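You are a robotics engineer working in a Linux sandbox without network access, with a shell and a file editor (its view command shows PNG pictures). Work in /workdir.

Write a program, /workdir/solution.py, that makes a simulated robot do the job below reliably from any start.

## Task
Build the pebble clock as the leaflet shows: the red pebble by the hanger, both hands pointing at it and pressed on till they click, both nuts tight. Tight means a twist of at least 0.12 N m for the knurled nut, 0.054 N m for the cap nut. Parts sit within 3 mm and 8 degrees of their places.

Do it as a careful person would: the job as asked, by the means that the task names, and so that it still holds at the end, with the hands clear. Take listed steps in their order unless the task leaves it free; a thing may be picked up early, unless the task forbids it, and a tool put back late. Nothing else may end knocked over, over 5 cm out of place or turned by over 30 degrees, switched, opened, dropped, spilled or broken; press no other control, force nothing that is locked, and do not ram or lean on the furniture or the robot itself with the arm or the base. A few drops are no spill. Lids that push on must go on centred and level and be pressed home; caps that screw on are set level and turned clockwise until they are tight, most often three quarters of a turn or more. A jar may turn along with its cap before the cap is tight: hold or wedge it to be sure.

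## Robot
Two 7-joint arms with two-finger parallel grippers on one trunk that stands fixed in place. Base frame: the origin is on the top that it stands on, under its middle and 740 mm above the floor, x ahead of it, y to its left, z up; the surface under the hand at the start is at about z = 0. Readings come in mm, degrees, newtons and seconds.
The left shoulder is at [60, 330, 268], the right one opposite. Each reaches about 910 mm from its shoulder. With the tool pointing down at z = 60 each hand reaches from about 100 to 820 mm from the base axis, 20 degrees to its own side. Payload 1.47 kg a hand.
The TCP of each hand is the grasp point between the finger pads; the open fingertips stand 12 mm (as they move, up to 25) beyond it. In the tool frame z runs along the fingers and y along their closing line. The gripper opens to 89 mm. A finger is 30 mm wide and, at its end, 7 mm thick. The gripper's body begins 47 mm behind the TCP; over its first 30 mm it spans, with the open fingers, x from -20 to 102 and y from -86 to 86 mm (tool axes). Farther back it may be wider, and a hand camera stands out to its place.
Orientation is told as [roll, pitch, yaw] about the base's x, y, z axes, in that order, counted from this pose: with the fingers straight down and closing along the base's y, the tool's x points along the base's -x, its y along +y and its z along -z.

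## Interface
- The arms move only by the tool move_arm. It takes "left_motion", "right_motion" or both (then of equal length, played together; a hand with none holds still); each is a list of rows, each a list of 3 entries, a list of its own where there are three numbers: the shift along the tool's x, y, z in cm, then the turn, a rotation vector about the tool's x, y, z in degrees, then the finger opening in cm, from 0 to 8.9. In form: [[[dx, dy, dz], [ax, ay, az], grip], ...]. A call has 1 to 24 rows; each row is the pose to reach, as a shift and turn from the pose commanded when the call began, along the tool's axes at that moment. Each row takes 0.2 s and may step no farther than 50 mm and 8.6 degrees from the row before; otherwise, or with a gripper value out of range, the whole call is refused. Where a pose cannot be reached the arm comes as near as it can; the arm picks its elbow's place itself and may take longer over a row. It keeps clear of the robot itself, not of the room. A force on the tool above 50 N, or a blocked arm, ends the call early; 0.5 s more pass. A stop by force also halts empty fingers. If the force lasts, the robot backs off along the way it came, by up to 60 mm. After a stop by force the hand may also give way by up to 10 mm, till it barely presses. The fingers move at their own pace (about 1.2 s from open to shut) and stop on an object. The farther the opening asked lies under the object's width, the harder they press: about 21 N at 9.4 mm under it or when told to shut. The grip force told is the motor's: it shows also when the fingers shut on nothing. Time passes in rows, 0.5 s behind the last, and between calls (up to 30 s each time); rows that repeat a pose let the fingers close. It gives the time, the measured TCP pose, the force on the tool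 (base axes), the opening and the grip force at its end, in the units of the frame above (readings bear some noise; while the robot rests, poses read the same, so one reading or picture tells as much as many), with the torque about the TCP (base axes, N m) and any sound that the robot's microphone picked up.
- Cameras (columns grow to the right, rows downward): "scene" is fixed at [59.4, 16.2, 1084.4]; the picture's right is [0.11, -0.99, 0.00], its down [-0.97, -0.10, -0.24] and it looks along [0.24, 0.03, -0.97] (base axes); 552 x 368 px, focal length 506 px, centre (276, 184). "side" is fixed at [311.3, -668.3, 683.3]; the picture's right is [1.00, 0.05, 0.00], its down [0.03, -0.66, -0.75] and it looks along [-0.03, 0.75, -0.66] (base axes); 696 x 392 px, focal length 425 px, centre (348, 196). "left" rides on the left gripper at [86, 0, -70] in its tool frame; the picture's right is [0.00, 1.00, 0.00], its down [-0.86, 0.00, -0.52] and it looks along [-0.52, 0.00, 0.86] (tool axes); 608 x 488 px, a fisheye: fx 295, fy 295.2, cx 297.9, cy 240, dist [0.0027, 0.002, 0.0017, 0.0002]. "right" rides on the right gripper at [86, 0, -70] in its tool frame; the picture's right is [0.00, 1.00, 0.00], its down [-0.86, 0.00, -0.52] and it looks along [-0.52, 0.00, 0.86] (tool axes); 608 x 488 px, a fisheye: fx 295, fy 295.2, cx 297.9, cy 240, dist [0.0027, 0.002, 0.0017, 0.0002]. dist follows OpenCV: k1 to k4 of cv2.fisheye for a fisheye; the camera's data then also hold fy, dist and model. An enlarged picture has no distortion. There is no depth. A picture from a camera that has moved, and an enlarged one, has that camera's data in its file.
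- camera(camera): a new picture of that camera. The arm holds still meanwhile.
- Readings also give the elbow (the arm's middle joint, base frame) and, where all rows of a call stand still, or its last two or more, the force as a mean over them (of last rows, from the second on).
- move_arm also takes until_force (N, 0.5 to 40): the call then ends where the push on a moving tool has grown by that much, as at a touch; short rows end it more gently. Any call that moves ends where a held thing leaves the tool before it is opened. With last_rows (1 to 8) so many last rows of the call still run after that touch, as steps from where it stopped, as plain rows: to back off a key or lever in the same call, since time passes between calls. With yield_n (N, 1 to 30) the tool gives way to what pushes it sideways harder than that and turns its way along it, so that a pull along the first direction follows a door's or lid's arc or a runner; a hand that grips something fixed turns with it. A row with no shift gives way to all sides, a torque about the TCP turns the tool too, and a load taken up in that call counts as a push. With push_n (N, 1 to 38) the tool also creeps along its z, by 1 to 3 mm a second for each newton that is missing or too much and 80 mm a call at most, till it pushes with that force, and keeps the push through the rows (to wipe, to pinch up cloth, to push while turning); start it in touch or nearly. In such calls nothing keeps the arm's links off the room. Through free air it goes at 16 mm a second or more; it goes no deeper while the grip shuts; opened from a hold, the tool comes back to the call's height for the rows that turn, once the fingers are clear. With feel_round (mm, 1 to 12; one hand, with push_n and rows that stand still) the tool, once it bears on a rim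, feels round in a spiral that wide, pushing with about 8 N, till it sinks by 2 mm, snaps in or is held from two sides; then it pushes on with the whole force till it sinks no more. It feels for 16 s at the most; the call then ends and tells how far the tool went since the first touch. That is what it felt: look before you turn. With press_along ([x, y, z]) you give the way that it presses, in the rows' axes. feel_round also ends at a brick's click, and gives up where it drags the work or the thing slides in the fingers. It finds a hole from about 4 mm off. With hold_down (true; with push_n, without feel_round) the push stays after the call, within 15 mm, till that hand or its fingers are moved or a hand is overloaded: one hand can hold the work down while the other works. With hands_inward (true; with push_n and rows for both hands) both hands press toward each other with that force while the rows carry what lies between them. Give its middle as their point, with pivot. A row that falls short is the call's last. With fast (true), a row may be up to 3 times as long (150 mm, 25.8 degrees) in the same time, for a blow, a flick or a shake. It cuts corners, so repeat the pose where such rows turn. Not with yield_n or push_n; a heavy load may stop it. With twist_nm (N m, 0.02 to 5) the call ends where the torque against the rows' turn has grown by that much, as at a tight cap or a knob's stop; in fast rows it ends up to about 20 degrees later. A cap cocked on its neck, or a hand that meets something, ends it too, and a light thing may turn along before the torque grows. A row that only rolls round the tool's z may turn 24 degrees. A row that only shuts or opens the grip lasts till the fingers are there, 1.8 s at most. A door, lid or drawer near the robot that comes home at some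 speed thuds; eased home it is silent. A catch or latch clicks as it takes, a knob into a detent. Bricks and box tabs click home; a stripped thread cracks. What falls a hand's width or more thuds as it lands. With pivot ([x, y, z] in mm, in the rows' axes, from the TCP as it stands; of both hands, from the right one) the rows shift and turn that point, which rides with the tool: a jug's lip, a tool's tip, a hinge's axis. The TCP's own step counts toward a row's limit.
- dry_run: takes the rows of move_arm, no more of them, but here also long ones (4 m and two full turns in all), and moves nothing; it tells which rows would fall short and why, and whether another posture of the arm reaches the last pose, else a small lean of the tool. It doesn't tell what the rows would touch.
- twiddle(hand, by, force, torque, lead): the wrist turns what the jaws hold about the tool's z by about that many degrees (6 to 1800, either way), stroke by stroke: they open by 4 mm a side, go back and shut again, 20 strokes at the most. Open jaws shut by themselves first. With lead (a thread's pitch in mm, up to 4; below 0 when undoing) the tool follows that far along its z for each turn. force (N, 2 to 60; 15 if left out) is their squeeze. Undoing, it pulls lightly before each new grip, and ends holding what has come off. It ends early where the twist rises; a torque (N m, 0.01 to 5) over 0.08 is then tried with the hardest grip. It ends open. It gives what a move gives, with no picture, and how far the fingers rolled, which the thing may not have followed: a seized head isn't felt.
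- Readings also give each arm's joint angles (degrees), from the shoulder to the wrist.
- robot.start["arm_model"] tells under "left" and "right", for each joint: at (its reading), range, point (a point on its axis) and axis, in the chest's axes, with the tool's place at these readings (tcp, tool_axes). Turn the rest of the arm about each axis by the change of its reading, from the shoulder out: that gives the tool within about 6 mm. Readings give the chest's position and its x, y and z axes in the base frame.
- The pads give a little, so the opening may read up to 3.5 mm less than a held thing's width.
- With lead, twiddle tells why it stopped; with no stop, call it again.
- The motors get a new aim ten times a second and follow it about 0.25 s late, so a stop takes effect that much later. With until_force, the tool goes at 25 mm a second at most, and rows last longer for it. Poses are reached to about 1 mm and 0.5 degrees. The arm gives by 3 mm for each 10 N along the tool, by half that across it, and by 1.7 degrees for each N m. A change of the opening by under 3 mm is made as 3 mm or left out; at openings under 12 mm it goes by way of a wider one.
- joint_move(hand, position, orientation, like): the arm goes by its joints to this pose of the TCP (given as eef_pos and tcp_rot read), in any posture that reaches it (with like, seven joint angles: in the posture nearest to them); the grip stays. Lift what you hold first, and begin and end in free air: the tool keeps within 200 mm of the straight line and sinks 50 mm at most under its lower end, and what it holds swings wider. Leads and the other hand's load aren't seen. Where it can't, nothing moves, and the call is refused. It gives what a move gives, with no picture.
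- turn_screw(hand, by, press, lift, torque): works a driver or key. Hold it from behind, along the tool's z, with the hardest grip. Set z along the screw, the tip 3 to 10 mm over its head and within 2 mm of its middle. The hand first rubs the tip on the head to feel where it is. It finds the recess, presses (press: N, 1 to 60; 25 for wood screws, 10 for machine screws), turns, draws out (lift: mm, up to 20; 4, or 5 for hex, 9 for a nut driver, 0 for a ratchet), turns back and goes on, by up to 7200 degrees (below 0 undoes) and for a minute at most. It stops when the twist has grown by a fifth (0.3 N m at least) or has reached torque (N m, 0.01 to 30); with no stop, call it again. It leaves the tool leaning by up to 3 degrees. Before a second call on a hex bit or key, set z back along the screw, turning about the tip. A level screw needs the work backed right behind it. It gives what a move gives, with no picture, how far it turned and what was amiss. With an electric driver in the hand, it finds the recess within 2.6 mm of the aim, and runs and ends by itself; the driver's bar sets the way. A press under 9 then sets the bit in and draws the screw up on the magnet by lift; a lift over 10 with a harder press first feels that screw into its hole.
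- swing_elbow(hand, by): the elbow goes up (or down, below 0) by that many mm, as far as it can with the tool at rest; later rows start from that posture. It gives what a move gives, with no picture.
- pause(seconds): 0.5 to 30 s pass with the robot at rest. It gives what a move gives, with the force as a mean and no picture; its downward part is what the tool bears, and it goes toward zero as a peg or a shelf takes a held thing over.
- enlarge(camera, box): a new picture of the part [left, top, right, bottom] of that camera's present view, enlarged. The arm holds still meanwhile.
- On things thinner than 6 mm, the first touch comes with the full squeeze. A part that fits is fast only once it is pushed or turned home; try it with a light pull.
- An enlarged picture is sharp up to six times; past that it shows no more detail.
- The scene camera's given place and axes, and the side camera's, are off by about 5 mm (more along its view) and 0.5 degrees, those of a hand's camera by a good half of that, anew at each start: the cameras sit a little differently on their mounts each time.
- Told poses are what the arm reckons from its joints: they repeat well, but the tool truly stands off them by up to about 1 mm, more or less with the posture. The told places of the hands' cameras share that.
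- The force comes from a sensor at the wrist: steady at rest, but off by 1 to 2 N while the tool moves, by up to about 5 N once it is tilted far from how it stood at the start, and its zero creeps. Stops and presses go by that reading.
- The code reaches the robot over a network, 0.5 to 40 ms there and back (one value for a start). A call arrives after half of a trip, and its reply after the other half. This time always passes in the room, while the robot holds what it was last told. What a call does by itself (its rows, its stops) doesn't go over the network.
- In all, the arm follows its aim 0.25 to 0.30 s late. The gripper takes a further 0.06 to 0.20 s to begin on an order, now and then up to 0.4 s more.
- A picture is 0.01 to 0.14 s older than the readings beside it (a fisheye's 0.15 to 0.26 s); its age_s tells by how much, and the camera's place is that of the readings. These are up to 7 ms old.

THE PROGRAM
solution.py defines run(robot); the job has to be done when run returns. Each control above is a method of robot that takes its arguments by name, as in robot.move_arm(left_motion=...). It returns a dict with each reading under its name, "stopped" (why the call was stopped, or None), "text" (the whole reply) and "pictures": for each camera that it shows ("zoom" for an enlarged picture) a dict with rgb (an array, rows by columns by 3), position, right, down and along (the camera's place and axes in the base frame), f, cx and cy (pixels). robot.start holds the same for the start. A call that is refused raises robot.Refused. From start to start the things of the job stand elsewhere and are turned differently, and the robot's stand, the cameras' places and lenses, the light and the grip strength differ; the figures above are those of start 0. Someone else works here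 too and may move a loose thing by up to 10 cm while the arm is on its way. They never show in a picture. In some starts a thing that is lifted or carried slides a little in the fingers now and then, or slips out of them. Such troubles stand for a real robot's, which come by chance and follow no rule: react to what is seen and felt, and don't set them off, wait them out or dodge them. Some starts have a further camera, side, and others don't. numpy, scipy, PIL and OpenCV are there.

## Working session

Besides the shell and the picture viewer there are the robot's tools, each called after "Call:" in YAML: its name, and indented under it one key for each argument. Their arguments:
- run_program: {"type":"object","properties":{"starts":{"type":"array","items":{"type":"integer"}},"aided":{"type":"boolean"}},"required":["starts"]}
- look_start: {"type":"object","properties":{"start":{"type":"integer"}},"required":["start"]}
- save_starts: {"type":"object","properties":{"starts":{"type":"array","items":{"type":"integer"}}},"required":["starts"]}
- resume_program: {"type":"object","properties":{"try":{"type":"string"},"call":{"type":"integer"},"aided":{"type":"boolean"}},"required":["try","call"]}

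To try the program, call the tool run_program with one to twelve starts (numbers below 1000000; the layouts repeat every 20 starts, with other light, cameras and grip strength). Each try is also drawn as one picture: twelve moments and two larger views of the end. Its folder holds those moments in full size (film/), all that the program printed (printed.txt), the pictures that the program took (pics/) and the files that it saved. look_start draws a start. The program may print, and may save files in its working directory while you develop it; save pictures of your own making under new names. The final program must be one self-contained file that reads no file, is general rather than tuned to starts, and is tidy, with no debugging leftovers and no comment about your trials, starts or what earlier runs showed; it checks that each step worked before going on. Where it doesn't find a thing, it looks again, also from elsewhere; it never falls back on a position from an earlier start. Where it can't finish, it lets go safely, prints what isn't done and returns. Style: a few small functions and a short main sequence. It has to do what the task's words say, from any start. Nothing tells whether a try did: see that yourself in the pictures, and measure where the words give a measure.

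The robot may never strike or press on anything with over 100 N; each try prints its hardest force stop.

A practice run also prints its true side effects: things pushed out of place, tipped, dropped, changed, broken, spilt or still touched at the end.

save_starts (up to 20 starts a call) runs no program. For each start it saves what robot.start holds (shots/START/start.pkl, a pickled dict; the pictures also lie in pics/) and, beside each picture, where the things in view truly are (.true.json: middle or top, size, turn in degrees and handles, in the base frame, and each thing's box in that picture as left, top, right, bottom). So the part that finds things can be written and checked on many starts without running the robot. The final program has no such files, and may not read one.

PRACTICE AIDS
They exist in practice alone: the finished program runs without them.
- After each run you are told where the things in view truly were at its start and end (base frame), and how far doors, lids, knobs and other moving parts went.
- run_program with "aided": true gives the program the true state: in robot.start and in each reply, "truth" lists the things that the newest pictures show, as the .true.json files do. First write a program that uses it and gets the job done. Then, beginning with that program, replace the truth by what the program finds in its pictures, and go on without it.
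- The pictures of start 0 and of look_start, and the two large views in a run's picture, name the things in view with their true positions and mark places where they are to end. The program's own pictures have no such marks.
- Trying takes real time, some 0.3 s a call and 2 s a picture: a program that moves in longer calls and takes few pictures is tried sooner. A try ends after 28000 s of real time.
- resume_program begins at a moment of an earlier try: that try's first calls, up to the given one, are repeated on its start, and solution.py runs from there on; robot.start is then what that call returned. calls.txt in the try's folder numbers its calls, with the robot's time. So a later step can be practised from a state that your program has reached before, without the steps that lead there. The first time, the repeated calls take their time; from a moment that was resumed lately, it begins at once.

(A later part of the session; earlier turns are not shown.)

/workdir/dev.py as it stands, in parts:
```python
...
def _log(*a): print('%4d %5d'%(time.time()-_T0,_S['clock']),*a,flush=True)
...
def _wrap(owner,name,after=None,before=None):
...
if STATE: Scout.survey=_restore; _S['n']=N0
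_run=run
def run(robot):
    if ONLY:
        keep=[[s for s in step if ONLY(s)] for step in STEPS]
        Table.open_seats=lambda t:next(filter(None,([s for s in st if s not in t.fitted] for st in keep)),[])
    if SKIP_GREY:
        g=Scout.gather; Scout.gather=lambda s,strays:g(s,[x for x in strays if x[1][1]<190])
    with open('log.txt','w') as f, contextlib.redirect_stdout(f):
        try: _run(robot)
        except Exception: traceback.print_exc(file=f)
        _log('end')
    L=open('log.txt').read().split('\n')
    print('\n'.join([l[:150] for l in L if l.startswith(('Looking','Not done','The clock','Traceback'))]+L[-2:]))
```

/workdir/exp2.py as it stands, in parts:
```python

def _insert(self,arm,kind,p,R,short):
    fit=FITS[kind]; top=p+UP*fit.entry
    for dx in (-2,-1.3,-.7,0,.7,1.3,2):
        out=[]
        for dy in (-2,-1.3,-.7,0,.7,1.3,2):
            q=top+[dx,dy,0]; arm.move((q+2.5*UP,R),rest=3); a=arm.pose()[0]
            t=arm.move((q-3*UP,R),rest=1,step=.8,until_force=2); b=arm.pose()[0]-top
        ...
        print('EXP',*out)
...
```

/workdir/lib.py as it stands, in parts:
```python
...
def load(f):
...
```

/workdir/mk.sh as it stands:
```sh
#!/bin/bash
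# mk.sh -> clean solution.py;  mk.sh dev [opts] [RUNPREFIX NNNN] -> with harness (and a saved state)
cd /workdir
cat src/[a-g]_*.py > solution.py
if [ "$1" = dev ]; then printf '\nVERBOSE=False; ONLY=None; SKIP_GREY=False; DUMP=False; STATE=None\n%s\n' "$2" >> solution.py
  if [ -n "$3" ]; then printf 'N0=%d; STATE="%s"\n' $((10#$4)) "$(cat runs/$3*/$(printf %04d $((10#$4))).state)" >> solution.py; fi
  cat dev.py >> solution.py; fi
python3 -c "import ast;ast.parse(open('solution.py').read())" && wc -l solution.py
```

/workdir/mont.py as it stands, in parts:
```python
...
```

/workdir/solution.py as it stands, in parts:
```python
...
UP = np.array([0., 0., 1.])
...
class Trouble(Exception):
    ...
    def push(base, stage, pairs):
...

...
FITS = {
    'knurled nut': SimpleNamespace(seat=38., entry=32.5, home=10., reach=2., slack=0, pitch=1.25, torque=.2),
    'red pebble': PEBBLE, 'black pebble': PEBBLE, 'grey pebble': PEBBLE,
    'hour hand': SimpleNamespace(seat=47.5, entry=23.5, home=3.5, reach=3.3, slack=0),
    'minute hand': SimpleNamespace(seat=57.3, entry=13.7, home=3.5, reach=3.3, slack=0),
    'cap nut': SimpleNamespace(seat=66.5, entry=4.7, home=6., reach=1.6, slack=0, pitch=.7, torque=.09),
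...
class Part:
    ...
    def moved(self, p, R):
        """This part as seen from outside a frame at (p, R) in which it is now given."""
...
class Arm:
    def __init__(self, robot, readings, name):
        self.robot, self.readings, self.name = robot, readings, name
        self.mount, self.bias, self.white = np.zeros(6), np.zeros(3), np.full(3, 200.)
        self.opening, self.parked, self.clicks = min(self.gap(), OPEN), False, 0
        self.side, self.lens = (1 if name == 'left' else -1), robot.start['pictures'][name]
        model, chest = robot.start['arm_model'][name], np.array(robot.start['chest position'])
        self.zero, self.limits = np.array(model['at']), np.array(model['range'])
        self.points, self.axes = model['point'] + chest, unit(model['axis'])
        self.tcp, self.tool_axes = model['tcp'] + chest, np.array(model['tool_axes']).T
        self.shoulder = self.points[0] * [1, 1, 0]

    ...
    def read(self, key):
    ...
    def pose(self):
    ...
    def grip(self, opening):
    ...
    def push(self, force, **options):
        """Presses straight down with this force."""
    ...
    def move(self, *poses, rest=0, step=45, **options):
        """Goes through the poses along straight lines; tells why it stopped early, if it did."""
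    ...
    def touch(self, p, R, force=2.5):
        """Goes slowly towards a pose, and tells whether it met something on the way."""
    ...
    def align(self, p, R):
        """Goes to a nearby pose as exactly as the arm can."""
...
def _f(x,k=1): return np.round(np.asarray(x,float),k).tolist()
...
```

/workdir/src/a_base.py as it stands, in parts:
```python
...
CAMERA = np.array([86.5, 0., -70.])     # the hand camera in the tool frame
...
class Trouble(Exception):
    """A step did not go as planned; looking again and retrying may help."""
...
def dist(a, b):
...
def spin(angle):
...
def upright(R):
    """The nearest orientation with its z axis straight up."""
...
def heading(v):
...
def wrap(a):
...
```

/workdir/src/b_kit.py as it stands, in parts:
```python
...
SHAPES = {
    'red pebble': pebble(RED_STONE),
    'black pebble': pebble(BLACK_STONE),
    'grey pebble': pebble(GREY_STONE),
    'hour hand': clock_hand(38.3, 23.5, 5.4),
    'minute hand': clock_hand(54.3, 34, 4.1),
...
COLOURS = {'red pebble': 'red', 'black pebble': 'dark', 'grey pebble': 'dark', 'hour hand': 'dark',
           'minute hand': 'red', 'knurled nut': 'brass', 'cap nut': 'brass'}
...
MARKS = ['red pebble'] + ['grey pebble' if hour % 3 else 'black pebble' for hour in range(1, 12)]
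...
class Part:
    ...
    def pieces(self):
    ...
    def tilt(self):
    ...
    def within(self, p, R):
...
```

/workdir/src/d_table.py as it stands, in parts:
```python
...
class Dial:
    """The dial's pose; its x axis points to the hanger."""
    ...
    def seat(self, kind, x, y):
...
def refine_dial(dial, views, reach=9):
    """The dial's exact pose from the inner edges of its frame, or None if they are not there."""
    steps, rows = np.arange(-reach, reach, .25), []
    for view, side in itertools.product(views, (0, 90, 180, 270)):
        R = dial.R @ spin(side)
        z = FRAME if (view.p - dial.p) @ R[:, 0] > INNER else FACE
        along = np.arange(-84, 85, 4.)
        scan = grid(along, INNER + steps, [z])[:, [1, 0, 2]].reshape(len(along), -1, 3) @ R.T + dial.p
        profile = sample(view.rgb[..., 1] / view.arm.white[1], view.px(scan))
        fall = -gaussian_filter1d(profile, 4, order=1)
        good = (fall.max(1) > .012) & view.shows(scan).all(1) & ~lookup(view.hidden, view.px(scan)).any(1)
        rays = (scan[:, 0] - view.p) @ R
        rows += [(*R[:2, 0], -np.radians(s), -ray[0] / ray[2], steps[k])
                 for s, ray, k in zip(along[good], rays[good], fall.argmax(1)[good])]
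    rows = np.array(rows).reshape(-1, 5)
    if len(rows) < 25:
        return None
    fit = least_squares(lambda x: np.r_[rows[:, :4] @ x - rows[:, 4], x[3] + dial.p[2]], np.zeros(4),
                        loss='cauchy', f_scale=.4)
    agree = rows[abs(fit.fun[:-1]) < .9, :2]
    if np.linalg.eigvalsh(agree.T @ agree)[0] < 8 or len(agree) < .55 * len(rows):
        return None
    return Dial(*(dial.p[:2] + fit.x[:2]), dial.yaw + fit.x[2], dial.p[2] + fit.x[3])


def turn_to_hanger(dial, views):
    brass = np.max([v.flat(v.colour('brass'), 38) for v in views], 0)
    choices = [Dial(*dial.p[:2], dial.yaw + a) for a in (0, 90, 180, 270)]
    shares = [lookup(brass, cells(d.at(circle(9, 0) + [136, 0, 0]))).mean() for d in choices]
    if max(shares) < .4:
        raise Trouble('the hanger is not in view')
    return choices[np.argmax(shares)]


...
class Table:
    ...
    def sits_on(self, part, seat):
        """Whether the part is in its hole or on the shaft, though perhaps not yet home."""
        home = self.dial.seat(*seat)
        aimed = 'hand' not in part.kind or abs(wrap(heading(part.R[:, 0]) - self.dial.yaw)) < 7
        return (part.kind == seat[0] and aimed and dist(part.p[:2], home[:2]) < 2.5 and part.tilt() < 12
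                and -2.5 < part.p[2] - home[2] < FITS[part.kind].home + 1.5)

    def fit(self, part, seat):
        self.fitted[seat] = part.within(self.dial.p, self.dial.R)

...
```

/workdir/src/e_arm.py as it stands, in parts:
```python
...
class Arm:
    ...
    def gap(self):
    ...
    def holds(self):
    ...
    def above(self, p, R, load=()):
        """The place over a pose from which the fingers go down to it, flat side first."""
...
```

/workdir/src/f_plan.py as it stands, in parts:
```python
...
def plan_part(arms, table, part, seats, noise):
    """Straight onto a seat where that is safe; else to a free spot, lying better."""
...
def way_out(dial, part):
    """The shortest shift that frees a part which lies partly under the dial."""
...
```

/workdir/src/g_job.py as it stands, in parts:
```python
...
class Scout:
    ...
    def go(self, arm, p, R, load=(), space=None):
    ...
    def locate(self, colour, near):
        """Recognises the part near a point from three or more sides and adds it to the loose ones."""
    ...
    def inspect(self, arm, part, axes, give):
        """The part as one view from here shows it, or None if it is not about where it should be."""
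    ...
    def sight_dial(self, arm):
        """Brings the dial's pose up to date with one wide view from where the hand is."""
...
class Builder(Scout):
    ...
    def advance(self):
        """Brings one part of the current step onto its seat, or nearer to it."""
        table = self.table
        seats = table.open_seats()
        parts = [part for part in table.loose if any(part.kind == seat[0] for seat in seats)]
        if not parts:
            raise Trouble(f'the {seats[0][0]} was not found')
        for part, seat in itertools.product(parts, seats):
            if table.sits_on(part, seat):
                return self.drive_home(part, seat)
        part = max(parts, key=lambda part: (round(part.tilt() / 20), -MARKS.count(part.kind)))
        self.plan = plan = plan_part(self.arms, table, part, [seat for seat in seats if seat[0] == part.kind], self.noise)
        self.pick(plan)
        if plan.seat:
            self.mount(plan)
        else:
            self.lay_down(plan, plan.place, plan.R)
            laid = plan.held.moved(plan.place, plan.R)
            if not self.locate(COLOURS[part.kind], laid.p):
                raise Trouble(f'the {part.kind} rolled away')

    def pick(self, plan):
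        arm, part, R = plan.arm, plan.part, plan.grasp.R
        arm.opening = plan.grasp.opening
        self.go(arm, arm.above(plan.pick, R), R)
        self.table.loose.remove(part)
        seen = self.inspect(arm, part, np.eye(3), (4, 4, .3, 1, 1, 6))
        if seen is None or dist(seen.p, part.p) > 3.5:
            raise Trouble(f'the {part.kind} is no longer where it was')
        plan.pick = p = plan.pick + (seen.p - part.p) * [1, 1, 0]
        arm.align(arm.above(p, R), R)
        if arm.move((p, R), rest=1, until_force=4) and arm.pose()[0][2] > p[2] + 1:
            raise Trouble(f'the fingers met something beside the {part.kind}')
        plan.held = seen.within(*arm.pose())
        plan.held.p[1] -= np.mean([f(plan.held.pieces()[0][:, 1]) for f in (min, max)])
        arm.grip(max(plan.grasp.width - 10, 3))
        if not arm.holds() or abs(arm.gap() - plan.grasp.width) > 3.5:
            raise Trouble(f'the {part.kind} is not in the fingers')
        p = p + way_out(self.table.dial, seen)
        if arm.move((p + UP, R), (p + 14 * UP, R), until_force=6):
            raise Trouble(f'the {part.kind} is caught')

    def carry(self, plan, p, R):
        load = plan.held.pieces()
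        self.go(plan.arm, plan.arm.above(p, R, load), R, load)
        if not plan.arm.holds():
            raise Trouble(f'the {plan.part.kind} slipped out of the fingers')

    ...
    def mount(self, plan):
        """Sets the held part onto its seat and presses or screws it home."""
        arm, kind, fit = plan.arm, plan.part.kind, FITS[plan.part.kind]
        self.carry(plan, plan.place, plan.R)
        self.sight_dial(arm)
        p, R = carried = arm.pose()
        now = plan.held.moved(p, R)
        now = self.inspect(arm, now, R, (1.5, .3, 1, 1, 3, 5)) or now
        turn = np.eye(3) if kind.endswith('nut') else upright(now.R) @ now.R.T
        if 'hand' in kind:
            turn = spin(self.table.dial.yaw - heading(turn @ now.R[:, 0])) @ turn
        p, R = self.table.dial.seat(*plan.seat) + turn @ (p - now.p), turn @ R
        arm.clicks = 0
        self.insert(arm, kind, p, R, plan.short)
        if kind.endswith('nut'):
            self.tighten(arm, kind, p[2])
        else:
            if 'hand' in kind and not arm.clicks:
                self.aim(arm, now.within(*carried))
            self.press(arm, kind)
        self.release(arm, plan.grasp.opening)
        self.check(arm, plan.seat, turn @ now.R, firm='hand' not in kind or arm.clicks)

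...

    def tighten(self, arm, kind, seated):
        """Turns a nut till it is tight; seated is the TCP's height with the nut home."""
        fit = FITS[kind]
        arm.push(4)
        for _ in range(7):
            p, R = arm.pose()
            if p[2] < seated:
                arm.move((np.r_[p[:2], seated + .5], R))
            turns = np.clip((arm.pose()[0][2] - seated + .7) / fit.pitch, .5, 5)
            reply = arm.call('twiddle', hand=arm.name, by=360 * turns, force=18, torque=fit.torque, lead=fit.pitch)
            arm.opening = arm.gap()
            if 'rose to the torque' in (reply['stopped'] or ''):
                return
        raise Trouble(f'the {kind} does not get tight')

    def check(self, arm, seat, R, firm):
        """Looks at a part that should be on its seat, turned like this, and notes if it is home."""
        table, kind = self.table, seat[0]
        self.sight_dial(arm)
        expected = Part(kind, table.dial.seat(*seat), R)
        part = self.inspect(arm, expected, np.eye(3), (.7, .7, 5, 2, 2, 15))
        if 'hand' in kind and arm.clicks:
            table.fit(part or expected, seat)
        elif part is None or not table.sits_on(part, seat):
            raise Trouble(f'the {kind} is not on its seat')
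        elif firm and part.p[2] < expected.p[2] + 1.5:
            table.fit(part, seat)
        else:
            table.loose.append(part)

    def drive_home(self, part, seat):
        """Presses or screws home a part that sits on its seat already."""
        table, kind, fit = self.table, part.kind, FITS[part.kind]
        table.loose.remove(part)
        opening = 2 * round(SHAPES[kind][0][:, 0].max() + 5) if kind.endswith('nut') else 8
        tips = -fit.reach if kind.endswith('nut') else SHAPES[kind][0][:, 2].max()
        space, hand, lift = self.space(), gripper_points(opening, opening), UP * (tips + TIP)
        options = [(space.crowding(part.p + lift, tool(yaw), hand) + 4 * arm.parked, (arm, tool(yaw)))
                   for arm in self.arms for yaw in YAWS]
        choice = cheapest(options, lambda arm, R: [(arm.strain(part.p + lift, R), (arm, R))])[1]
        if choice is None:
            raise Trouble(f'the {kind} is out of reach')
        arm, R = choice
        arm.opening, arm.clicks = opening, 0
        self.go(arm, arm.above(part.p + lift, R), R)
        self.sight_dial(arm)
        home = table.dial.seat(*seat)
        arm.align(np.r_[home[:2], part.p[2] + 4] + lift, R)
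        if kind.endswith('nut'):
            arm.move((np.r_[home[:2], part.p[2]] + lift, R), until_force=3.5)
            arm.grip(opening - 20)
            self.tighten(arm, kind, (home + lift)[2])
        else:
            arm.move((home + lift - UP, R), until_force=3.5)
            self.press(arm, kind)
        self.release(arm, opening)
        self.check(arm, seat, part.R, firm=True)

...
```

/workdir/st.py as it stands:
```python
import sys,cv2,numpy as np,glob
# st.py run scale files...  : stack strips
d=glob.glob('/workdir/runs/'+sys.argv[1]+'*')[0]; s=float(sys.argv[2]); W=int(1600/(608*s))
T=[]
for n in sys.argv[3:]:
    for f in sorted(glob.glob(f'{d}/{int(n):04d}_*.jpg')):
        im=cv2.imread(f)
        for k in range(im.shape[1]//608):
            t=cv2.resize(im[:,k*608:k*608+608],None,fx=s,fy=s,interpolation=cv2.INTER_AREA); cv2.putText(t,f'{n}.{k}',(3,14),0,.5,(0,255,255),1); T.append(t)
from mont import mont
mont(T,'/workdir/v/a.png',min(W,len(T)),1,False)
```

```bash
cd /workdir && python3 - <<'EOF'
p='dev.py'; s=open(p).read()
s=s.replace("def run(robot):\n","""def run(robot):
    if 'left' not in robot.start['pictures']:
        for c in ('left','right'): robot.start['pictures'][c]=robot.camera(camera=c)['pictures'][c]
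        _S['n']+=2
        robot.start.setdefault('arm_model',MODEL)
""")
import pickle,glob
st=pickle.load(open(glob.glob('shots/12/start.pkl')[0],'rb'))
import json
s=s.replace("_run=run\n","MODEL=%s\n_run=run\n"%json.dumps(st['arm_model'],default=lambda a:a.tolist()))
open(p,'w').write(s)
EOF
./mk.sh dev "ONLY=lambda s:'pebble' not in s[0] or 'red' in s[0]; SKIP_GREY=True" 030_start12 209; cat exp2.py >> solution.py
```

```text
1523 solution.py
```

Call:
resume_program:
  try: "030_start12"
  call: 209
  aided: true

```text
start 12: the program crashed; ended at 498 s after 0 calls; force stops 0; side effects: none; picture: runs/032_start12/film.png
truly, at the start (base frame, mm): clock dial middle [307.0, 40.0, 33.0], turned -89.0 degrees; pegged pebble middle [349.0, -200.0, 24.0], turned -152.0 degrees; pegged pebble middle [264.0, 366.0, 23.0], turned 85.0 degrees; pegged pebble middle [264.0, 310.0, 23.0], turned -155.0 degrees; pegged pebble middle [349.0, -260.0, 24.0], turned 14.0 degrees; pegged pebble middle [264.0, 254.0, 23.0], turned 43.0 degrees; pegged pebble middle [320.0, 366.0, 23.0], turned -129.0 degrees; pegged pebble middle [398.0, -147.0, 22.0], turned -104.0 degrees; pegged pebble middle [320.0, 310.0, 23.0], turned -136.0 degrees; pegged pebble middle [320.0, 254.0, 23.0], turned 129.0 degrees; pegged pebble middle [454.0, -225.0, 14.0], turned -64.0 degrees; pegged pebble middle [376.0, 366.0, 23.0], turned 177.0 degrees; pegged pebble middle [376.0, 310.0, 23.0], turned -177.0 degrees; knurled nut middle [290.0, -208.0, 18.0], turned 90.0 degrees; hour hand middle [237.0, -116.0, 5.0], turned 69.0 degrees; minute hand middle [341.0, -368.0, 5.0], turned 157.0 degrees
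truly, at the end (base frame, mm): clock dial middle [307.0, 40.0, 33.0], turned -89.0 degrees; pegged pebble middle [361.0, 41.0, 38.0], turned -153.0 degrees; pegged pebble middle [264.0, 366.0, 23.0], turned 85.0 degrees; pegged pebble middle [264.0, 310.0, 23.0], turned -155.0 degrees; pegged pebble middle [350.0, -260.0, 24.0], turned 14.0 degrees; pegged pebble middle [264.0, 254.0, 23.0], turned 43.0 degrees; pegged pebble middle [320.0, 366.0, 23.0], turned -129.0 degrees; pegged pebble middle [399.0, -147.0, 22.0], turned -104.0 degrees; pegged pebble middle [320.0, 310.0, 23.0], turned -136.0 degrees; pegged pebble middle [320.0, 254.0, 23.0], turned 129.0 degrees; pegged pebble middle [454.0, -225.0, 14.0], turned -64.0 degrees; pegged pebble middle [376.0, 366.0, 23.0], turned 177.0 degrees; pegged pebble middle [376.0, 310.0, 23.0], turned -177.0 degrees; knurled nut middle [293.0, 40.0, 38.0], turned 91.0 degrees; hour hand middle [308.0, 40.0, 48.0], turned -88.0 degrees; minute hand middle [341.0, -368.0, 5.0], turned 157.0 degrees
_as_main
  File "<frozen runpy>", line 88, in _run_code
          ~~~~~~~~~~~~~~^^^^^^^^^^^^^^^
  File "<frozen runpy>", line 294, in run_path
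  File "<frozen runpy>", line 98, in _run_module_code
  File "<frozen runpy>", line 88, in _run_code
  File "solution.py", line 1506, in <module>
    MODEL={"left": {"at": [55.75, -46.75, -31.26, 127.56, -22.36, 94.25, -148.51], "range": [[-175.0, 175.0], [-116.0, 118.0], [-175.0, 175.0], [-3.0, 181.0], [-175.0, 175.0], [-95.0, 178.0], [-175.0, 175.0]], "point": [[60.0, 330.0, 0.0], [60.0, 330.0, 0.0], [-60.1, 506.4, 200.8], [-20.3, 496.3, 233.5], [281.9, 346.4, 331.0], [281.9, 346.4, 331.0], [347.0, 306.8, 234.1]], "axis": [[0.0, 0.0, -1.0], [0.8266, 0.5628, 0.0], [0.4099, -0.602, -0.6852], [0.5065, 0.775, -0.378], [-0.8512, 0.5193, -0.0758], [0.5207, 0.8537, 0.0015], [-0.0023, -0.0004, 1.0]], "slides": [false, false, false, false, false, false, false], "tcp": [347.4, 306.9, 84.3], "tool_axes": [[-1.0, -0.0019, -0.0023], [-0.0019, 1.0, 0.0004], [0.0023, 0.0004, -1.0]]}, "right": {"at": [9.88, 23.09, 29.1, 82.55, -11.18, 77.3, -140.46], "range": [[-175.0, 175.0], [-116.0, 118.0], [-175.0, 175.0], [-3.0, 181.0], [-175.0, 175.0], [-95.0, 178.0], [-175.0, 175.0]], "point": [[60.0, -330.0, 0.0], [60.0, -330.0, 0.0], [173.2, -310.3, 269.6], [210.4, -277.9, 251.6], [490.7, -66.4, 250.2], [490.7, -66.4, 250.2], [549.2, -18.0, 153.2]], "axis": [[0.0, 0.0, 1.0], [-0.1716, 0.9852, 0.0], [0.3863, 0.0673, 0.9199], [-0.5907, 0.784, 0.1907], [0.7525, 0.6206, -0.2204], [-0.6359, 0.7717, 0.0017], [-0.0015, 0.0009, -1.0]], "slides": [false, false, false, false, false, false, false], "tcp": [549.0, -17.8, 3.4], "tool_axes": [[-1.0, 0.0008, 0.0015], [0.0008, 1.0, 0.0009], [-0.0015, 0.0009, -1.0]]}}
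                                                                                                                                                                                                                                                                                                                                                                                                                                                                                                                                                                                         ^^^^^
NameError: name 'false' is not defined. Did you mean: 'False'?
```

```bash
cd /workdir && grep "EXP\|dial \|inspect\|Error" runs/032_start12/log.txt | cut -c1-200
```

```text
grep: runs/032_start12/log.txt: No such file or directory
```

```bash
cd /workdir && sed -i 's/^MODEL=/false=False; MODEL=/' dev.py; ./mk.sh dev "ONLY=lambda s:'pebble' not in s[0] or 'red' in s[0]; SKIP_GREY=True" 030_start12 209; cat exp2.py >> solution.py; python3 -c "import runpy; runpy.run_path('solution.py')" && sed -i 's|^python3 -c .*|python3 -c "import runpy; runpy.run_path(\x27solution.py\x27)" \&\& wc -l solution.py|' mk.sh
```

```text
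1523 solution.py
```

Call:
resume_program:
  try: "030_start12"
  call: 209
  aided: true

```text
start 12: the program ran to its end; ended at 759 s after 160 calls; force stops 0; side effects: clock minute is still touched; picture: runs/033_start12/film.png
truly, at the start (base frame, mm): clock dial middle [307.0, 40.0, 33.0], turned -89.0 degrees; pegged pebble middle [349.0, -200.0, 24.0], turned -152.0 degrees; pegged pebble middle [264.0, 366.0, 23.0], turned 85.0 degrees; pegged pebble middle [264.0, 310.0, 23.0], turned -155.0 degrees; pegged pebble middle [349.0, -260.0, 24.0], turned 14.0 degrees; pegged pebble middle [264.0, 254.0, 23.0], turned 43.0 degrees; pegged pebble middle [320.0, 366.0, 23.0], turned -129.0 degrees; pegged pebble middle [398.0, -147.0, 22.0], turned -104.0 degrees; pegged pebble middle [320.0, 310.0, 23.0], turned -136.0 degrees; pegged pebble middle [320.0, 254.0, 23.0], turned 129.0 degrees; pegged pebble middle [454.0, -225.0, 14.0], turned -64.0 degrees; pegged pebble middle [376.0, 366.0, 23.0], turned 177.0 degrees; pegged pebble middle [376.0, 310.0, 23.0], turned -177.0 degrees; knurled nut middle [290.0, -208.0, 18.0], turned 90.0 degrees; hour hand middle [237.0, -116.0, 5.0], turned 69.0 degrees; minute hand middle [341.0, -368.0, 5.0], turned 157.0 degrees
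truly, at the end (base frame, mm): clock dial middle [307.0, 40.0, 33.0], turned -89.0 degrees; pegged pebble middle [361.0, 41.0, 38.0], turned -153.0 degrees; pegged pebble middle [264.0, 366.0, 23.0], turned 85.0 degrees; pegged pebble middle [264.0, 310.0, 23.0], turned -155.0 degrees; pegged pebble middle [350.0, -260.0, 24.0], turned 14.0 degrees; pegged pebble middle [264.0, 254.0, 23.0], turned 43.0 degrees; pegged pebble middle [320.0, 366.0, 23.0], turned -129.0 degrees; pegged pebble middle [399.0, -147.0, 22.0], turned -104.0 degrees; pegged pebble middle [320.0, 310.0, 23.0], turned -136.0 degrees; pegged pebble middle [320.0, 254.0, 23.0], turned 129.0 degrees; pegged pebble middle [454.0, -225.0, 14.0], turned -64.0 degrees; pegged pebble middle [376.0, 366.0, 23.0], turned 177.0 degrees; pegged pebble middle [376.0, 310.0, 23.0], turned -177.0 degrees; knurled nut middle [293.0, 40.0, 38.0], turned 91.0 degrees; hour hand middle [308.0, 40.0, 48.0], turned -88.0 degrees; minute hand middle [319.0, 42.0, 74.0], turned -89.0 degrees
Traceback (most recent call last):
```

```bash
cd /workdir && grep "EXP\|dial \|inspect\|Error" runs/033_start12/log.txt | cut -c1-200
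```

```text
   7   507  inspect #214 minute [350.7, -346.3, 5.3] t0 h-114 n 138 sc 0.73 fill 0.98 OK ('d', [0.4, 0.4, -0.2], [1.0, 0.0, -0.0]) | true d[0.7, 0.6, -0.1] t0 y157.0
  16   520  dial [293.6, 40.1, 0.9] 0.7 ('true', [292.5, 39.7], 1.0)
  17   520  inspect #221 minute [290.2, 38.6, 82.2] t1 h1 n 49 sc 0.78 fill 0.98 OK ('d', [0.6, -0.3, 1.8], [0.0, 2.0, 1.0]) | true d[-0.7, -0.6, -0.1] t0 y-90.0
EXP -1.6,-1.6:-2.5  -2.0,-0.9:-2.8* -1.8,-0.7:-3.4* -2.0, 0.3:-2.2  -2.1, 0.8:-2.1* -1.9, 1.5:-2.0  -1.7, 2.5:-2.1 
EXP -1.5,-1.3:-2.8* -1.3,-1.3:-2.7* -1.3,-1.0:-3.6* -0.9,-0.0:-2.6* -1.0, 0.5:-2.3  -1.1, 1.4:-2.2* -1.3, 2.3:-2.3 
EXP -0.5,-2.1:-2.2  -0.9,-0.6:-2.9* -1.0,-1.5:-2.5* -0.8,-0.3:-2.4* -0.7, 0.9:-2.3* -0.8, 1.1:-2.3  -0.3, 2.5:-2.4*
EXP  0.2,-1.3:-2.3   0.3,-1.3:-2.4  -0.2,-0.6:-2.4*  0.9, 0.4:-2.3*  0.4, 1.1:-2.3  -0.1, 0.9:-2.3   0.2, 2.3:-2.4 
EXP  1.6,-2.2:-2.3   1.1,-0.4:-2.4   0.9,-0.7:-2.3   0.9, 0.2:-2.5*  0.6, 1.3:-2.3   0.2, 1.7:-2.5   1.1, 2.4:-2.6*
EXP  1.0,-1.7:-2.2*  0.9,-0.8:-2.4   1.5,-0.0:-2.5   1.6,-0.2:-2.4   1.6, 0.8:-2.6   1.6, 0.9:-2.6*  1.5, 1.7:-2.5*
EXP  2.4,-2.1:-2.7   2.3,-1.0:-2.7   2.2,-0.7:-2.6   2.3, 0.4:-2.7   2.3, 0.4:-2.8   2.5, 1.7:-2.9   2.4, 1.9:-2.8*
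 177   758  dial [293.5, 40.4, 1.2] 0.8 ('true', [292.5, 39.7], 1.0)
EXP top [301.77707116  43.41194167  98.92899301] [z74.0 t5 y-89.0]
    self.sight_dial(arm); print('EXP top',top,_held(arm.readings,arm)); raise KeyError
KeyError
```

```bash
cd /workdir && python3 - <<'EOF'
p='src/g_job.py'; s=open(p).read()
s=s.replace("(1.5, .3, 1, 1, 3, 5)","(1.5, .3, .15, .5, 3, 5)")
open(p,'w').write(s)
p='src/d_table.py'; s=open(p).read()
old=s[s.index("        rows += [(*R[:2, 0]"):s.index("def turn_to_hanger")]
new='''        rows += [(*R[:2, 0], -np.radians(s), 1, steps[k]) for s, k in zip(along[good], fall.argmax(1)[good])]
    rows = np.array(rows).reshape(-1, 5)
    if len(rows) < 25:
        return None
    fit = least_squares(lambda x: np.r_[rows[:, :4] @ x - rows[:, 4], x[3]], np.zeros(4), loss='cauchy', f_scale=.4)
    agree = rows[abs(fit.fun[:-1]) < .9, :2]
    if np.linalg.eigvalsh(agree.T @ agree)[0] < 8 or len(agree) < .55 * len(rows):
        return None
    return Dial(*(dial.p[:2] + fit.x[:2]), dial.yaw + fit.x[2])


'''
s=s.replace(old,new).replace("        rays = (scan[:, 0] - view.p) @ R\n","")
open(p,'w').write(s)
EOF
cat > exp2.py <<'EOF'

def _insert(self,arm,kind,p,R,short):
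    fit=FITS[kind]; top=p+UP*fit.entry
    for dx in (-2,-1,0,1,2):
        out=[]
        for dy in (-2,-1,0,1,2):
            q=top+[dx,dy,0]; arm.align(q+2*UP,R)
            t=arm.move((q-3*UP,R),rest=1,step=.6,until_force=1.5); b=arm.pose()[0]-top
            out.append('%4.1f,%4.1f:%4.1f%s'%(*b,' ' if t else '*'))
            if arm.move((np.r_[arm.pose()[0][:2],top[2]+2.5],R),step=1,until_force=2): out.append('CAUGHT')
        print('EXP',*out)
    self.sight_dial(arm); self.inspect(arm,self.plan.held.moved(*arm.pose()),R,(1.5,.3,.15,.5,5,5))
    for d in ((1.5,0,0),(0,-1.5,0)):
        arm.align(top+d+2*UP,R); arm.touch(top+d-3*UP,R); print('EXP touch',arm.pose()[0]-top); r=arm.push(5,feel_round=2.5); print('EXP',arm.pose()[0]-top,r['stopped'])
        print('EXP lift',arm.move((np.r_[arm.pose()[0][:2],top[2]+6],R),step=1,until_force=2)); self.sight_dial(arm); self.inspect(arm,self.plan.held.moved(*arm.pose()),R,(1.5,.3,.15,.5,5,5))
    raise KeyError
Builder.insert=_insert
EOF
./mk.sh dev "ONLY=lambda s:'pebble' not in s[0] or 'red' in s[0]; SKIP_GREY=True" 030_start12 334; cat exp2.py >> solution.py
```

```text
1520 solution.py
```

Call:
resume_program:
  try: "030_start12"
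  call: 334
  aided: true

```text
start 12: the program ran to its end; ended at 937 s after 176 calls; force stops 0; side effects: clock cap is still touched; picture: runs/034_start12/film.png
truly, at the start (base frame, mm): clock dial middle [307.0, 40.0, 33.0], turned -89.0 degrees; pegged pebble middle [349.0, -200.0, 24.0], turned -152.0 degrees; pegged pebble middle [264.0, 366.0, 23.0], turned 85.0 degrees; pegged pebble middle [264.0, 310.0, 23.0], turned -155.0 degrees; pegged pebble middle [349.0, -260.0, 24.0], turned 14.0 degrees; pegged pebble middle [264.0, 254.0, 23.0], turned 43.0 degrees; pegged pebble middle [320.0, 366.0, 23.0], turned -129.0 degrees; pegged pebble middle [398.0, -147.0, 22.0], turned -104.0 degrees; pegged pebble middle [320.0, 310.0, 23.0], turned -136.0 degrees; pegged pebble middle [320.0, 254.0, 23.0], turned 129.0 degrees; pegged pebble middle [454.0, -225.0, 14.0], turned -64.0 degrees; pegged pebble middle [376.0, 366.0, 23.0], turned 177.0 degrees; pegged pebble middle [376.0, 310.0, 23.0], turned -177.0 degrees; knurled nut middle [290.0, -208.0, 18.0], turned 90.0 degrees; hour hand middle [237.0, -116.0, 5.0], turned 69.0 degrees; minute hand middle [341.0, -368.0, 5.0], turned 157.0 degrees
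truly, at the end (base frame, mm): clock dial middle [303.0, 42.0, 33.0], turned -89.0 degrees; pegged pebble middle [356.0, 43.0, 38.0], turned -150.0 degrees; pegged pebble middle [264.0, 366.0, 23.0], turned 85.0 degrees; pegged pebble middle [264.0, 310.0, 23.0], turned -155.0 degrees; pegged pebble middle [350.0, -260.0, 24.0], turned 14.0 degrees; pegged pebble middle [264.0, 254.0, 23.0], turned 43.0 degrees; pegged pebble middle [320.0, 366.0, 23.0], turned -129.0 degrees; pegged pebble middle [399.0, -146.0, 22.0], turned -104.0 degrees; pegged pebble middle [320.0, 310.0, 23.0], turned -136.0 degrees; pegged pebble middle [320.0, 254.0, 23.0], turned 129.0 degrees; pegged pebble middle [454.0, -225.0, 14.0], turned -64.0 degrees; pegged pebble middle [376.0, 366.0, 23.0], turned 177.0 degrees; pegged pebble middle [376.0, 310.0, 23.0], turned -177.0 degrees; knurled nut middle [288.0, 42.0, 38.0], turned 91.0 degrees; hour hand middle [303.0, 43.0, 48.0], turned -88.0 degrees; minute hand middle [311.0, 41.0, 57.0], turned -92.0 degrees
Traceback (most recent call last):
```

```bash
cd /workdir && grep "EXP\|dial \|inspect\|Error" runs/034_start12/log.txt | cut -c1-200
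```

```text
 114   733  inspect #341 cap nu [290.7, -259.2, 18.9] t0 h-18 n 57 sc 0.71 fill 0.95 OK ('d', [0.6, 0.1, 0.0], [-0.0, -0.0, 1.0]) | true none
 122   746  dial [291.9, 40.8, 0.0] 0.6 ('true', [291.5, 39.7], 1.0)
 122   746  inspect #351 cap nu [292.5, 40.7, 91.2] t0 h-18 n 27 sc 0.67 fill 0.93 OK ('d', [-0.1, -0.4, 0.0], [-0.0, 0.0, -0.0]) | true none
EXP -2.1,-3.0: 0.4  CAUGHT -2.5,-0.5: 0.5  CAUGHT -1.8, 0.3: 1.4  CAUGHT -1.5, 0.5: 0.7  CAUGHT -2.2, 2.7: 1.8 
EXP -0.9,-1.6: 1.1  -1.3,-0.7: 1.0  -0.4, 0.1: 1.2  -1.5, 1.4: 0.9  CAUGHT -1.1, 1.8: 1.0  CAUGHT
EXP  0.6,-1.7: 1.3  CAUGHT  0.3,-1.9: 1.1   0.2, 0.1: 0.8  -0.1, 0.8: 2.0  -0.1, 1.2: 0.8 
EXP  1.2,-1.9: 1.0   0.9,-1.3: 0.9  CAUGHT  1.1,-0.4: 0.6  CAUGHT  0.9, 1.5: 2.4   1.1, 1.6: 0.7 
EXP  1.9,-1.6: 0.8  CAUGHT  2.4,-1.1: 0.6   2.0,-0.4: 0.9   2.0, 0.3: 0.5  CAUGHT  1.9, 2.4: 0.6  CAUGHT
 270   911  dial [290.9, 47.7, 0.0] 0.6 ('true', [290.5, 46.7], 1.0)
 271   911  inspect #495 cap nu [293.8, 42.8, 73.5] t0 h-17 n 15 sc 0.38 fill 0.91 NO ('d', [-4.4, -0.1, -0.0], [-0.0, -0.0, -0.0]) | true none
EXP touch [1.52663114 0.59148993 0.45458682]
EXP [ 1.62663114 -0.90851007  0.25458682] stopped in row 5 (right hand): it sank and bears again, or is held from two sides; the commanded pose is now the measured one
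EXP lift None
 286   926  dial [290.3, 45.8, 0.0] 0.6 ('true', [289.5, 44.7], 1.0)
 287   926  inspect #504 cap nu [293.1, 40.0, 77.2] t0 h-18 n 17 sc 0.44 fill 0.92 NO ('d', [-4.5, -0.1, -0.1], [-0.0, -1.0, -0.0]) | true none
EXP touch [-0.07336886 -1.90851007  0.45458682]
EXP [ 0.12663114 -3.00851007  0.05458682] stopped in row 5 (right hand): it sank and bears again, or is held from two sides; the commanded pose is now the measured one
EXP lift stopped in row 2 (right hand): the force on the tool changed by as much as was asked; the commanded pose now lies on the row's line, as far along as the tool got
 296   936  dial [288.5, 42.8, 0.0] 0.6 ('true', [288.5, 41.7], 1.0)
 297   936  inspect #510 cap nu [291.7, 37.7, 71.3] t0 h-18 n 15 sc 0.59 fill 0.93 OK ('d', [-4.7, -0.1, -0.1], [-0.0, -1.0, 0.0]) | true none
    raise KeyError
KeyError
```

```bash
cd /workdir && cat > exp2.py <<'EOF'

def _insert(self,arm,kind,p,R,short):
    fit=FITS[kind]; top=p+UP*fit.entry
    def show():
        self.sight_dial(arm); self.inspect(arm,self.plan.held.moved(*arm.pose()),R,(1.5,.3,.15,.5,5,5))
    for d in ((4,0,0),(3,0,0),(2,0,0),(0,2,0)):
        arm.align(top+d+4*UP,R); arm.touch(top+d-3*UP,R); print('EXP touch',_f(arm.pose()[0]-top),arm.read('ft_force'))
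        arm.push(3); print('EXP push',_f(arm.pose()[0]-top),arm.read('ft_force'),arm.read('moment'))
        if d[1]: break
        arm.move((np.r_[arm.pose()[0][:2],top[2]+5],R),step=1,rest=3); print('EXP lift',_f(arm.pose()[0]-top),arm.read('ft_force')); show()
    arm.grip(23); show(); raise KeyError
Builder.insert=_insert
EOF
./mk.sh dev "ONLY=lambda s:'pebble' not in s[0] or 'red' in s[0]; SKIP_GREY=True" 030_start12 334; cat exp2.py >> solution.py
```

```text
1520 solution.py
```

Call:
resume_program:
  try: "030_start12"
  call: 334
  aided: true

```text
start 12: the program ran to its end; ended at 781 s after 47 calls; force stops 0; side effects: none; picture: runs/035_start12/film.png
truly, at the start (base frame, mm): clock dial middle [307.0, 40.0, 33.0], turned -89.0 degrees; pegged pebble middle [349.0, -200.0, 24.0], turned -152.0 degrees; pegged pebble middle [264.0, 366.0, 23.0], turned 85.0 degrees; pegged pebble middle [264.0, 310.0, 23.0], turned -155.0 degrees; pegged pebble middle [349.0, -260.0, 24.0], turned 14.0 degrees; pegged pebble middle [264.0, 254.0, 23.0], turned 43.0 degrees; pegged pebble middle [320.0, 366.0, 23.0], turned -129.0 degrees; pegged pebble middle [398.0, -147.0, 22.0], turned -104.0 degrees; pegged pebble middle [320.0, 310.0, 23.0], turned -136.0 degrees; pegged pebble middle [320.0, 254.0, 23.0], turned 129.0 degrees; pegged pebble middle [454.0, -225.0, 14.0], turned -64.0 degrees; pegged pebble middle [376.0, 366.0, 23.0], turned 177.0 degrees; pegged pebble middle [376.0, 310.0, 23.0], turned -177.0 degrees; knurled nut middle [290.0, -208.0, 18.0], turned 90.0 degrees; hour hand middle [237.0, -116.0, 5.0], turned 69.0 degrees; minute hand middle [341.0, -368.0, 5.0], turned 157.0 degrees
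truly, at the end (base frame, mm): clock dial middle [307.0, 41.0, 33.0], turned -89.0 degrees; pegged pebble middle [360.0, 42.0, 38.0], turned -154.0 degrees; pegged pebble middle [264.0, 366.0, 23.0], turned 85.0 degrees; pegged pebble middle [264.0, 310.0, 23.0], turned -155.0 degrees; pegged pebble middle [351.0, -259.0, 24.0], turned 14.0 degrees; pegged pebble middle [264.0, 254.0, 23.0], turned 43.0 degrees; pegged pebble middle [320.0, 366.0, 23.0], turned -129.0 degrees; pegged pebble middle [400.0, -146.0, 22.0], turned -104.0 degrees; pegged pebble middle [320.0, 310.0, 23.0], turned -136.0 degrees; pegged pebble middle [320.0, 254.0, 23.0], turned 129.0 degrees; pegged pebble middle [454.0, -225.0, 14.0], turned -64.0 degrees; pegged pebble middle [376.0, 366.0, 23.0], turned 177.0 degrees; pegged pebble middle [376.0, 310.0, 23.0], turned -177.0 degrees; knurled nut middle [293.0, 41.0, 38.0], turned 91.0 degrees; hour hand middle [308.0, 41.0, 48.0], turned -89.0 degrees; minute hand middle [316.0, 40.0, 57.0], turned -92.0 degrees
Traceback (most recent call last):
```

```bash
cd /workdir && grep "EXP\|dial \|inspect\|Error" runs/035_start12/log.txt | cut -c1-200; python3 st.py 035_start12 0.5 $(ls runs/035_start12/*_ins.jpg | xargs -n1 basename | cut -c1-4 | tail -5)
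```

```text
  11   733  inspect #341 cap nu [290.7, -259.2, 18.9] t0 h-18 n 57 sc 0.70 fill 0.95 OK ('d', [0.4, -0.1, 0.0], [-0.0, -0.0, 1.0]) | true d[0.1, 0.7, -1.0] t0 y90.0
  19   747  dial [291.9, 40.9, 0.0] 0.6 ('true', [291.5, 39.7], 1.0)
  20   747  inspect #351 cap nu [291.8, 40.7, 91.3] t1 h-17 n 28 sc 0.74 fill 0.94 OK ('d', [-0.2, -0.4, 0.0], [-0.0, -0.0, -0.0]) | true d[0.0, 0.1, -1.7] t1 y90.0
EXP touch [4.2, 0.3, 0.1] [ 0.5 -0.2  0.3]
EXP push [4.5, 0.6, -0.0] [0.2 0.7 2.7] [0.03 0.07 0.  ]
EXP lift [4.3, -0.2, 4.0] [ 0.3 -0.1 -0.4]
  26   755  dial [291.5, 41.3, 0.0] 0.5 ('true', [291.5, 39.7], 1.0)
  27   755  inspect #358 cap nu [295.8, 40.3, 75.2] t1 h-17 n 17 sc 0.62 fill 0.96 OK ('d', [0.1, -0.3, -0.0], [-0.0, -0.0, 0.0]) | true d[0.1, 0.4, -1.8] t1 y90.0
EXP touch [2.4, 1.0, 0.1] [ 0.4 -0.5  0.5]
EXP push [2.5, 1.0, -0.0] [ 0.  -0.7  3.2] [-0.03  0.09  0.01]
EXP lift [2.3, 0.5, 3.9] [ 0.3 -0.2 -0.1]
  32   762  dial [291.5, 41.2, 0.0] 0.6 ('true', [291.5, 39.7], 1.0)
  33   762  inspect #364 cap nu [293.8, 41.0, 75.1] t1 h-17 n 18 sc 0.55 fill 0.94 OK ('d', [0.6, -0.2, 0.0], [0.0, -1.0, -0.0]) | true d[0.4, -0.4, -1.9] t1 y90.0
EXP touch [1.3, -0.1, 1.1] [ 0.3 -0.2 -0.1]
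EXP push [1.7, -0.6, -0.8] [-0.3 -2.8  1.3] [-0.09  0.12  0.01]
EXP lift [1.7, 0.4, 4.9] [ 0.1 -0.2 -0.3]
  40   771  dial [293.0, 41.6, 0.0] 0.5 ('true', [292.5, 40.7], 1.0)
  40   771  inspect #372 cap nu [293.3, 40.9, 76.1] t1 h-17 n 14 sc 0.63 fill 0.95 OK ('d', [-1.4, -0.2, -0.0], [0.0, -0.0, -0.0]) | true d[-0.4, 0.1, -1.9] t0 y111.0
EXP touch [0.2, 1.9, -0.3] [ 0.3 -0.2  0.3]
EXP push [0.4, 1.8, -0.3] [0.1 0.4 2.7] [0.01 0.05 0.  ]
  48   780  dial [293.2, 42.1, 0.0] 0.5 ('true', [292.5, 40.7], 1.0)
  49   780  inspect #381 cap nu [292.4, 42.4, 69.7] t1 h-18 n 52 sc 0.61 fill 0.94 OK ('d', [-2.7, -0.6, -0.0], [-0.0, -0.0, -0.0]) | true d[-0.9, 0.8, -3.3] t3 y110.0
    arm.grip(23); show(); raise KeyError
KeyError
```

View /workdir/v/a.png

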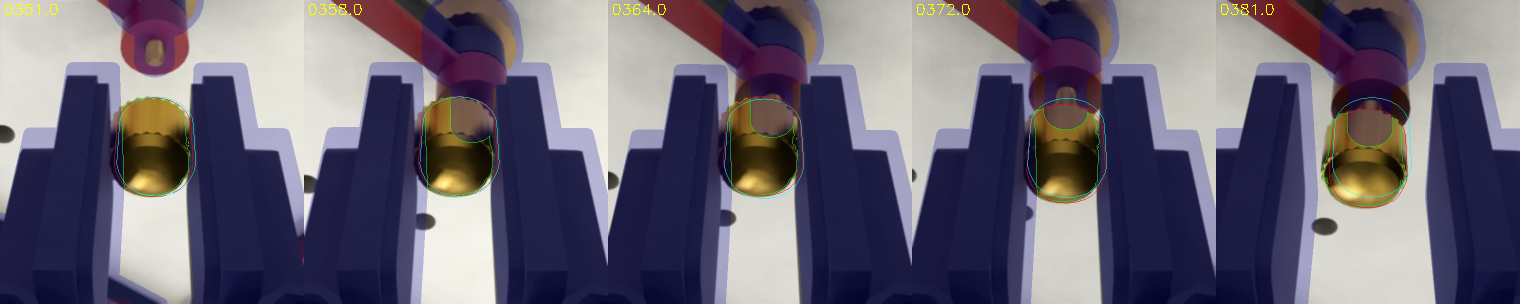

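```bash
cd /workdir && python3 - <<'EOF'
p='src/g_job.py'; s=open(p).read()
old=s[s.index("        for part, seat in itertools.product(parts, seats):"):s.index("    def tighten(")]
new='''        for part, seat in itertools.product(parts, seats):
            if table.sits_on(part, seat) and abs(table.misaim(part)) < 3.5:
                return self.drive_home(part, seat)
        part = max(parts, key=lambda part: (round(part.tilt() / 20), -MARKS.count(part.kind)))
        self.plan = plan = plan_part(self.arms, table, part, [seat for seat in seats if seat[0] == part.kind], self.noise)
        self.grasp(plan)
        if plan.seat and table.sits_on(part, plan.seat):
            return self.fasten(plan)
        self.lift(plan)
        if plan.seat:
            self.insert(plan)
            return self.fasten(plan)
        self.lay_down(plan, plan.place, plan.R)
        if not self.locate(COLOURS[part.kind], plan.held.moved(plan.place, plan.R).p):
            raise Trouble(f'the {part.kind} rolled away')

    def grasp(self, plan):
        arm, part, R = plan.arm, plan.part, plan.grasp.R
        arm.opening, arm.clicks = plan.grasp.opening, 0
        self.go(arm, arm.above(plan.pick, R), R)
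        self.table.loose.remove(part)
        seen = self.inspect(arm, part, np.eye(3), (4, 4, .3, 1, 1, 6))
        if seen is None or dist(seen.p, part.p) > 3.5:
            raise Trouble(f'the {part.kind} is no longer where it was')
        plan.pick = p = plan.pick + (seen.p - part.p) * [1, 1, 0]
        arm.align(arm.above(p, R), R)
        if arm.move((p, R), rest=1, until_force=4) and arm.pose()[0][2] > p[2] + 1:
            raise Trouble(f'the fingers met something beside the {part.kind}')
        plan.held = seen.within(*arm.pose())
        plan.held.p[1] -= np.mean([f(plan.held.pieces()[0][:, 1]) for f in (min, max)])
        arm.grip(max(plan.grasp.width - 10, 3))
        if not arm.holds() or abs(arm.gap() - plan.grasp.width) > 3.5:
            raise Trouble(f'the {part.kind} is not in the fingers')

    def lift(self, plan):
        p, R = plan.pick + way_out(self.table.dial, plan.part), plan.grasp.R
        if plan.arm.move((p + UP, R), (p + 14 * UP, R), until_force=6):
            raise Trouble(f'the {plan.part.kind} is caught')

    def carry(self, plan, p, R):
        load = plan.held.pieces()
        self.go(plan.arm, plan.arm.above(p, R, load), R, load)
        if not plan.arm.holds():
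            raise Trouble(f'the {plan.part.kind} slipped out of the fingers')

    def lay_down(self, plan, p, R):
        self.carry(plan, p, R)
        plan.arm.move((p, R), until_force=3)
        self.release(plan.arm, plan.grasp.opening)

    def release(self, arm, opening):
        arm.grip(opening)
        p, R = arm.pose()
        arm.move((arm.above(p, R), R), rest=2)

    def seating(self, plan):
        """Looks at the dial and the held part, and gives the tool's pose with that part on its seat."""
        arm, kind = plan.arm, plan.part.kind
        self.sight_dial(arm)
        p, R = arm.pose()
        part = plan.held.moved(p, R)
        part = self.inspect(arm, part, R, (1.5, .3, .15, .5, 3, 5)) or part
        plan.held = part.within(p, R)
        turn = np.eye(3) if kind.endswith('nut') else upright(part.R) @ part.R.T
        turn = spin(self.table.misaim(part.moved(0, turn))) @ turn
        return self.table.dial.seat(*plan.seat) + turn @ (p - part.p), turn @ R

    def gauge(self, arm, kind, p, R):
        """Touches the shaft's tip with the part's rim; this settles the depth that a picture leaves open."""
        aside = p + UP * FITS[kind].entry + .68 * SHAPES[kind][0][:, 0].max() * R[:, 1]
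        arm.align(aside + 4 * UP, R)
        if not arm.touch(aside - 4 * UP, R, 2):
            raise Trouble(f'the {kind} does not meet the shaft')
        sight, higher = R @ (CAMERA - [0, 0, 45]), arm.pose()[0][2] - aside[2]
        arm.move((aside + (higher + 3) * UP, R))
        return sight / sight[2] * higher

    def insert(self, plan):
        """Lowers the part into its hole or onto the shaft, feeling round where it bears on a rim."""
        arm, kind, fit = plan.arm, plan.part.kind, FITS[plan.part.kind]
        self.carry(plan, plan.place, plan.R)
        p, R = self.seating(plan)
        plan.place = p = p if 'pebble' in kind else p + self.gauge(arm, kind, p, R)
        arm.align(p + UP * (fit.entry + 3), R)
        for search in ({}, {'feel_round': 2.5}, {'feel_round': 4}, {'feel_round': 5}, None):
            now, R = arm.pose()
            arm.touch(np.r_[now[:2], min(now[2], p[2] + plan.short)], R)
            if arm.pose()[0][2] < p[2] + fit.home:
                return
            if search is not None:
                arm.push(8 if search else 4, **search)
        raise Trouble(f'the {kind} does not go on')

    def fasten(self, plan):
        """Screws or presses the held part home and lets go of it."""
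        arm, kind = plan.arm, plan.part.kind
        if 'hand' in kind and not arm.clicks:
            self.aim(arm, plan.held.moved(*arm.pose()))
        R = upright(plan.held.moved(*arm.pose()).R)
        if kind.endswith('nut'):
            self.tighten(arm, kind, plan.place[2])
        else:
            self.press(arm, (10,) if 'pebble' in kind else (12, 16, 20))
        self.release(arm, plan.grasp.opening)
        self.check(arm, plan.seat, R, firm='hand' not in kind)

    def aim(self, arm, part):
        """Turns a hand that is still loose on the shaft till it points to the hanger."""
        for _ in range(4):
            part = self.inspect(arm, part, np.eye(3), (.7, .7, 1, 3, 3, 10)) or part
            (p, R), error = arm.pose(), self.table.misaim(part)
            if abs(error) < 2:
                return
            turns = [spin(a) for a in np.linspace(0, error, int(abs(error) / 7) + 2)[1:]]
            if arm.move(*[(part.p + turn @ (p - part.p), turn @ R) for turn in turns], rest=2, twist_nm=.25):
                break
            part = Part(part.kind, part.p, turns[-1] @ part.R)
        raise Trouble(f'the {part.kind} does not turn to the hanger')

    def press(self, arm, forces):
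        """Presses down with each of the forces in turn, till something clicks."""
        for force in forces:
            if not arm.clicks:
                arm.push(force)
        arm.push(1)

'''
s=s.replace(old,new)
s=s.replace('''            arm.move((home + lift - UP, R), until_force=3.5)
            self.press(arm, kind)
''','''            arm.touch(home + lift - 2 * UP, R)
            self.press(arm, (12,) if 'pebble' in kind else (14, 19, 24, 30))
''')
s=s.replace("arm.move((np.r_[home[:2], part.p[2]] + lift, R), until_force=3.5)","arm.touch(np.r_[home[:2], part.p[2]] + lift, R)")
open(p,'w').write(s)
p='src/d_table.py'; s=open(p).read()
old=s[s.index("        aimed = 'hand'"):s.index("    def fit(")]
new='''        return (part.kind == seat[0] and dist(part.p[:2], home[:2]) < 2.5 and part.tilt() < 12
                and -2.5 < part.p[2] - home[2] < FITS[part.kind].home + 1.5)

    def misaim(self, part):
        """By how much a hand has to turn to point to the hanger."""
        return wrap(self.dial.yaw - heading(part.R[:, 0])) if 'hand' in part.kind else 0

'''
s=s.replace(old,new)
open(p,'w').write(s)
p='src/g_job.py'; s=open(p).read()
s=s.replace("elif firm and part.p[2] < expected.p[2] + 1.5:","elif firm and part.p[2] < expected.p[2] + 1.5 and abs(table.misaim(part)) < 8:")
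open(p,'w').write(s)
p='dev.py'; s=open(p).read()
s=s.replace("_run=run\n","_wrap(Builder,'gauge',lambda r,*a:_log(' gauge',_f(r)))\n_run=run\n")
open(p,'w').write(s)
EOF
./mk.sh dev
```

```text
1542 solution.py
```

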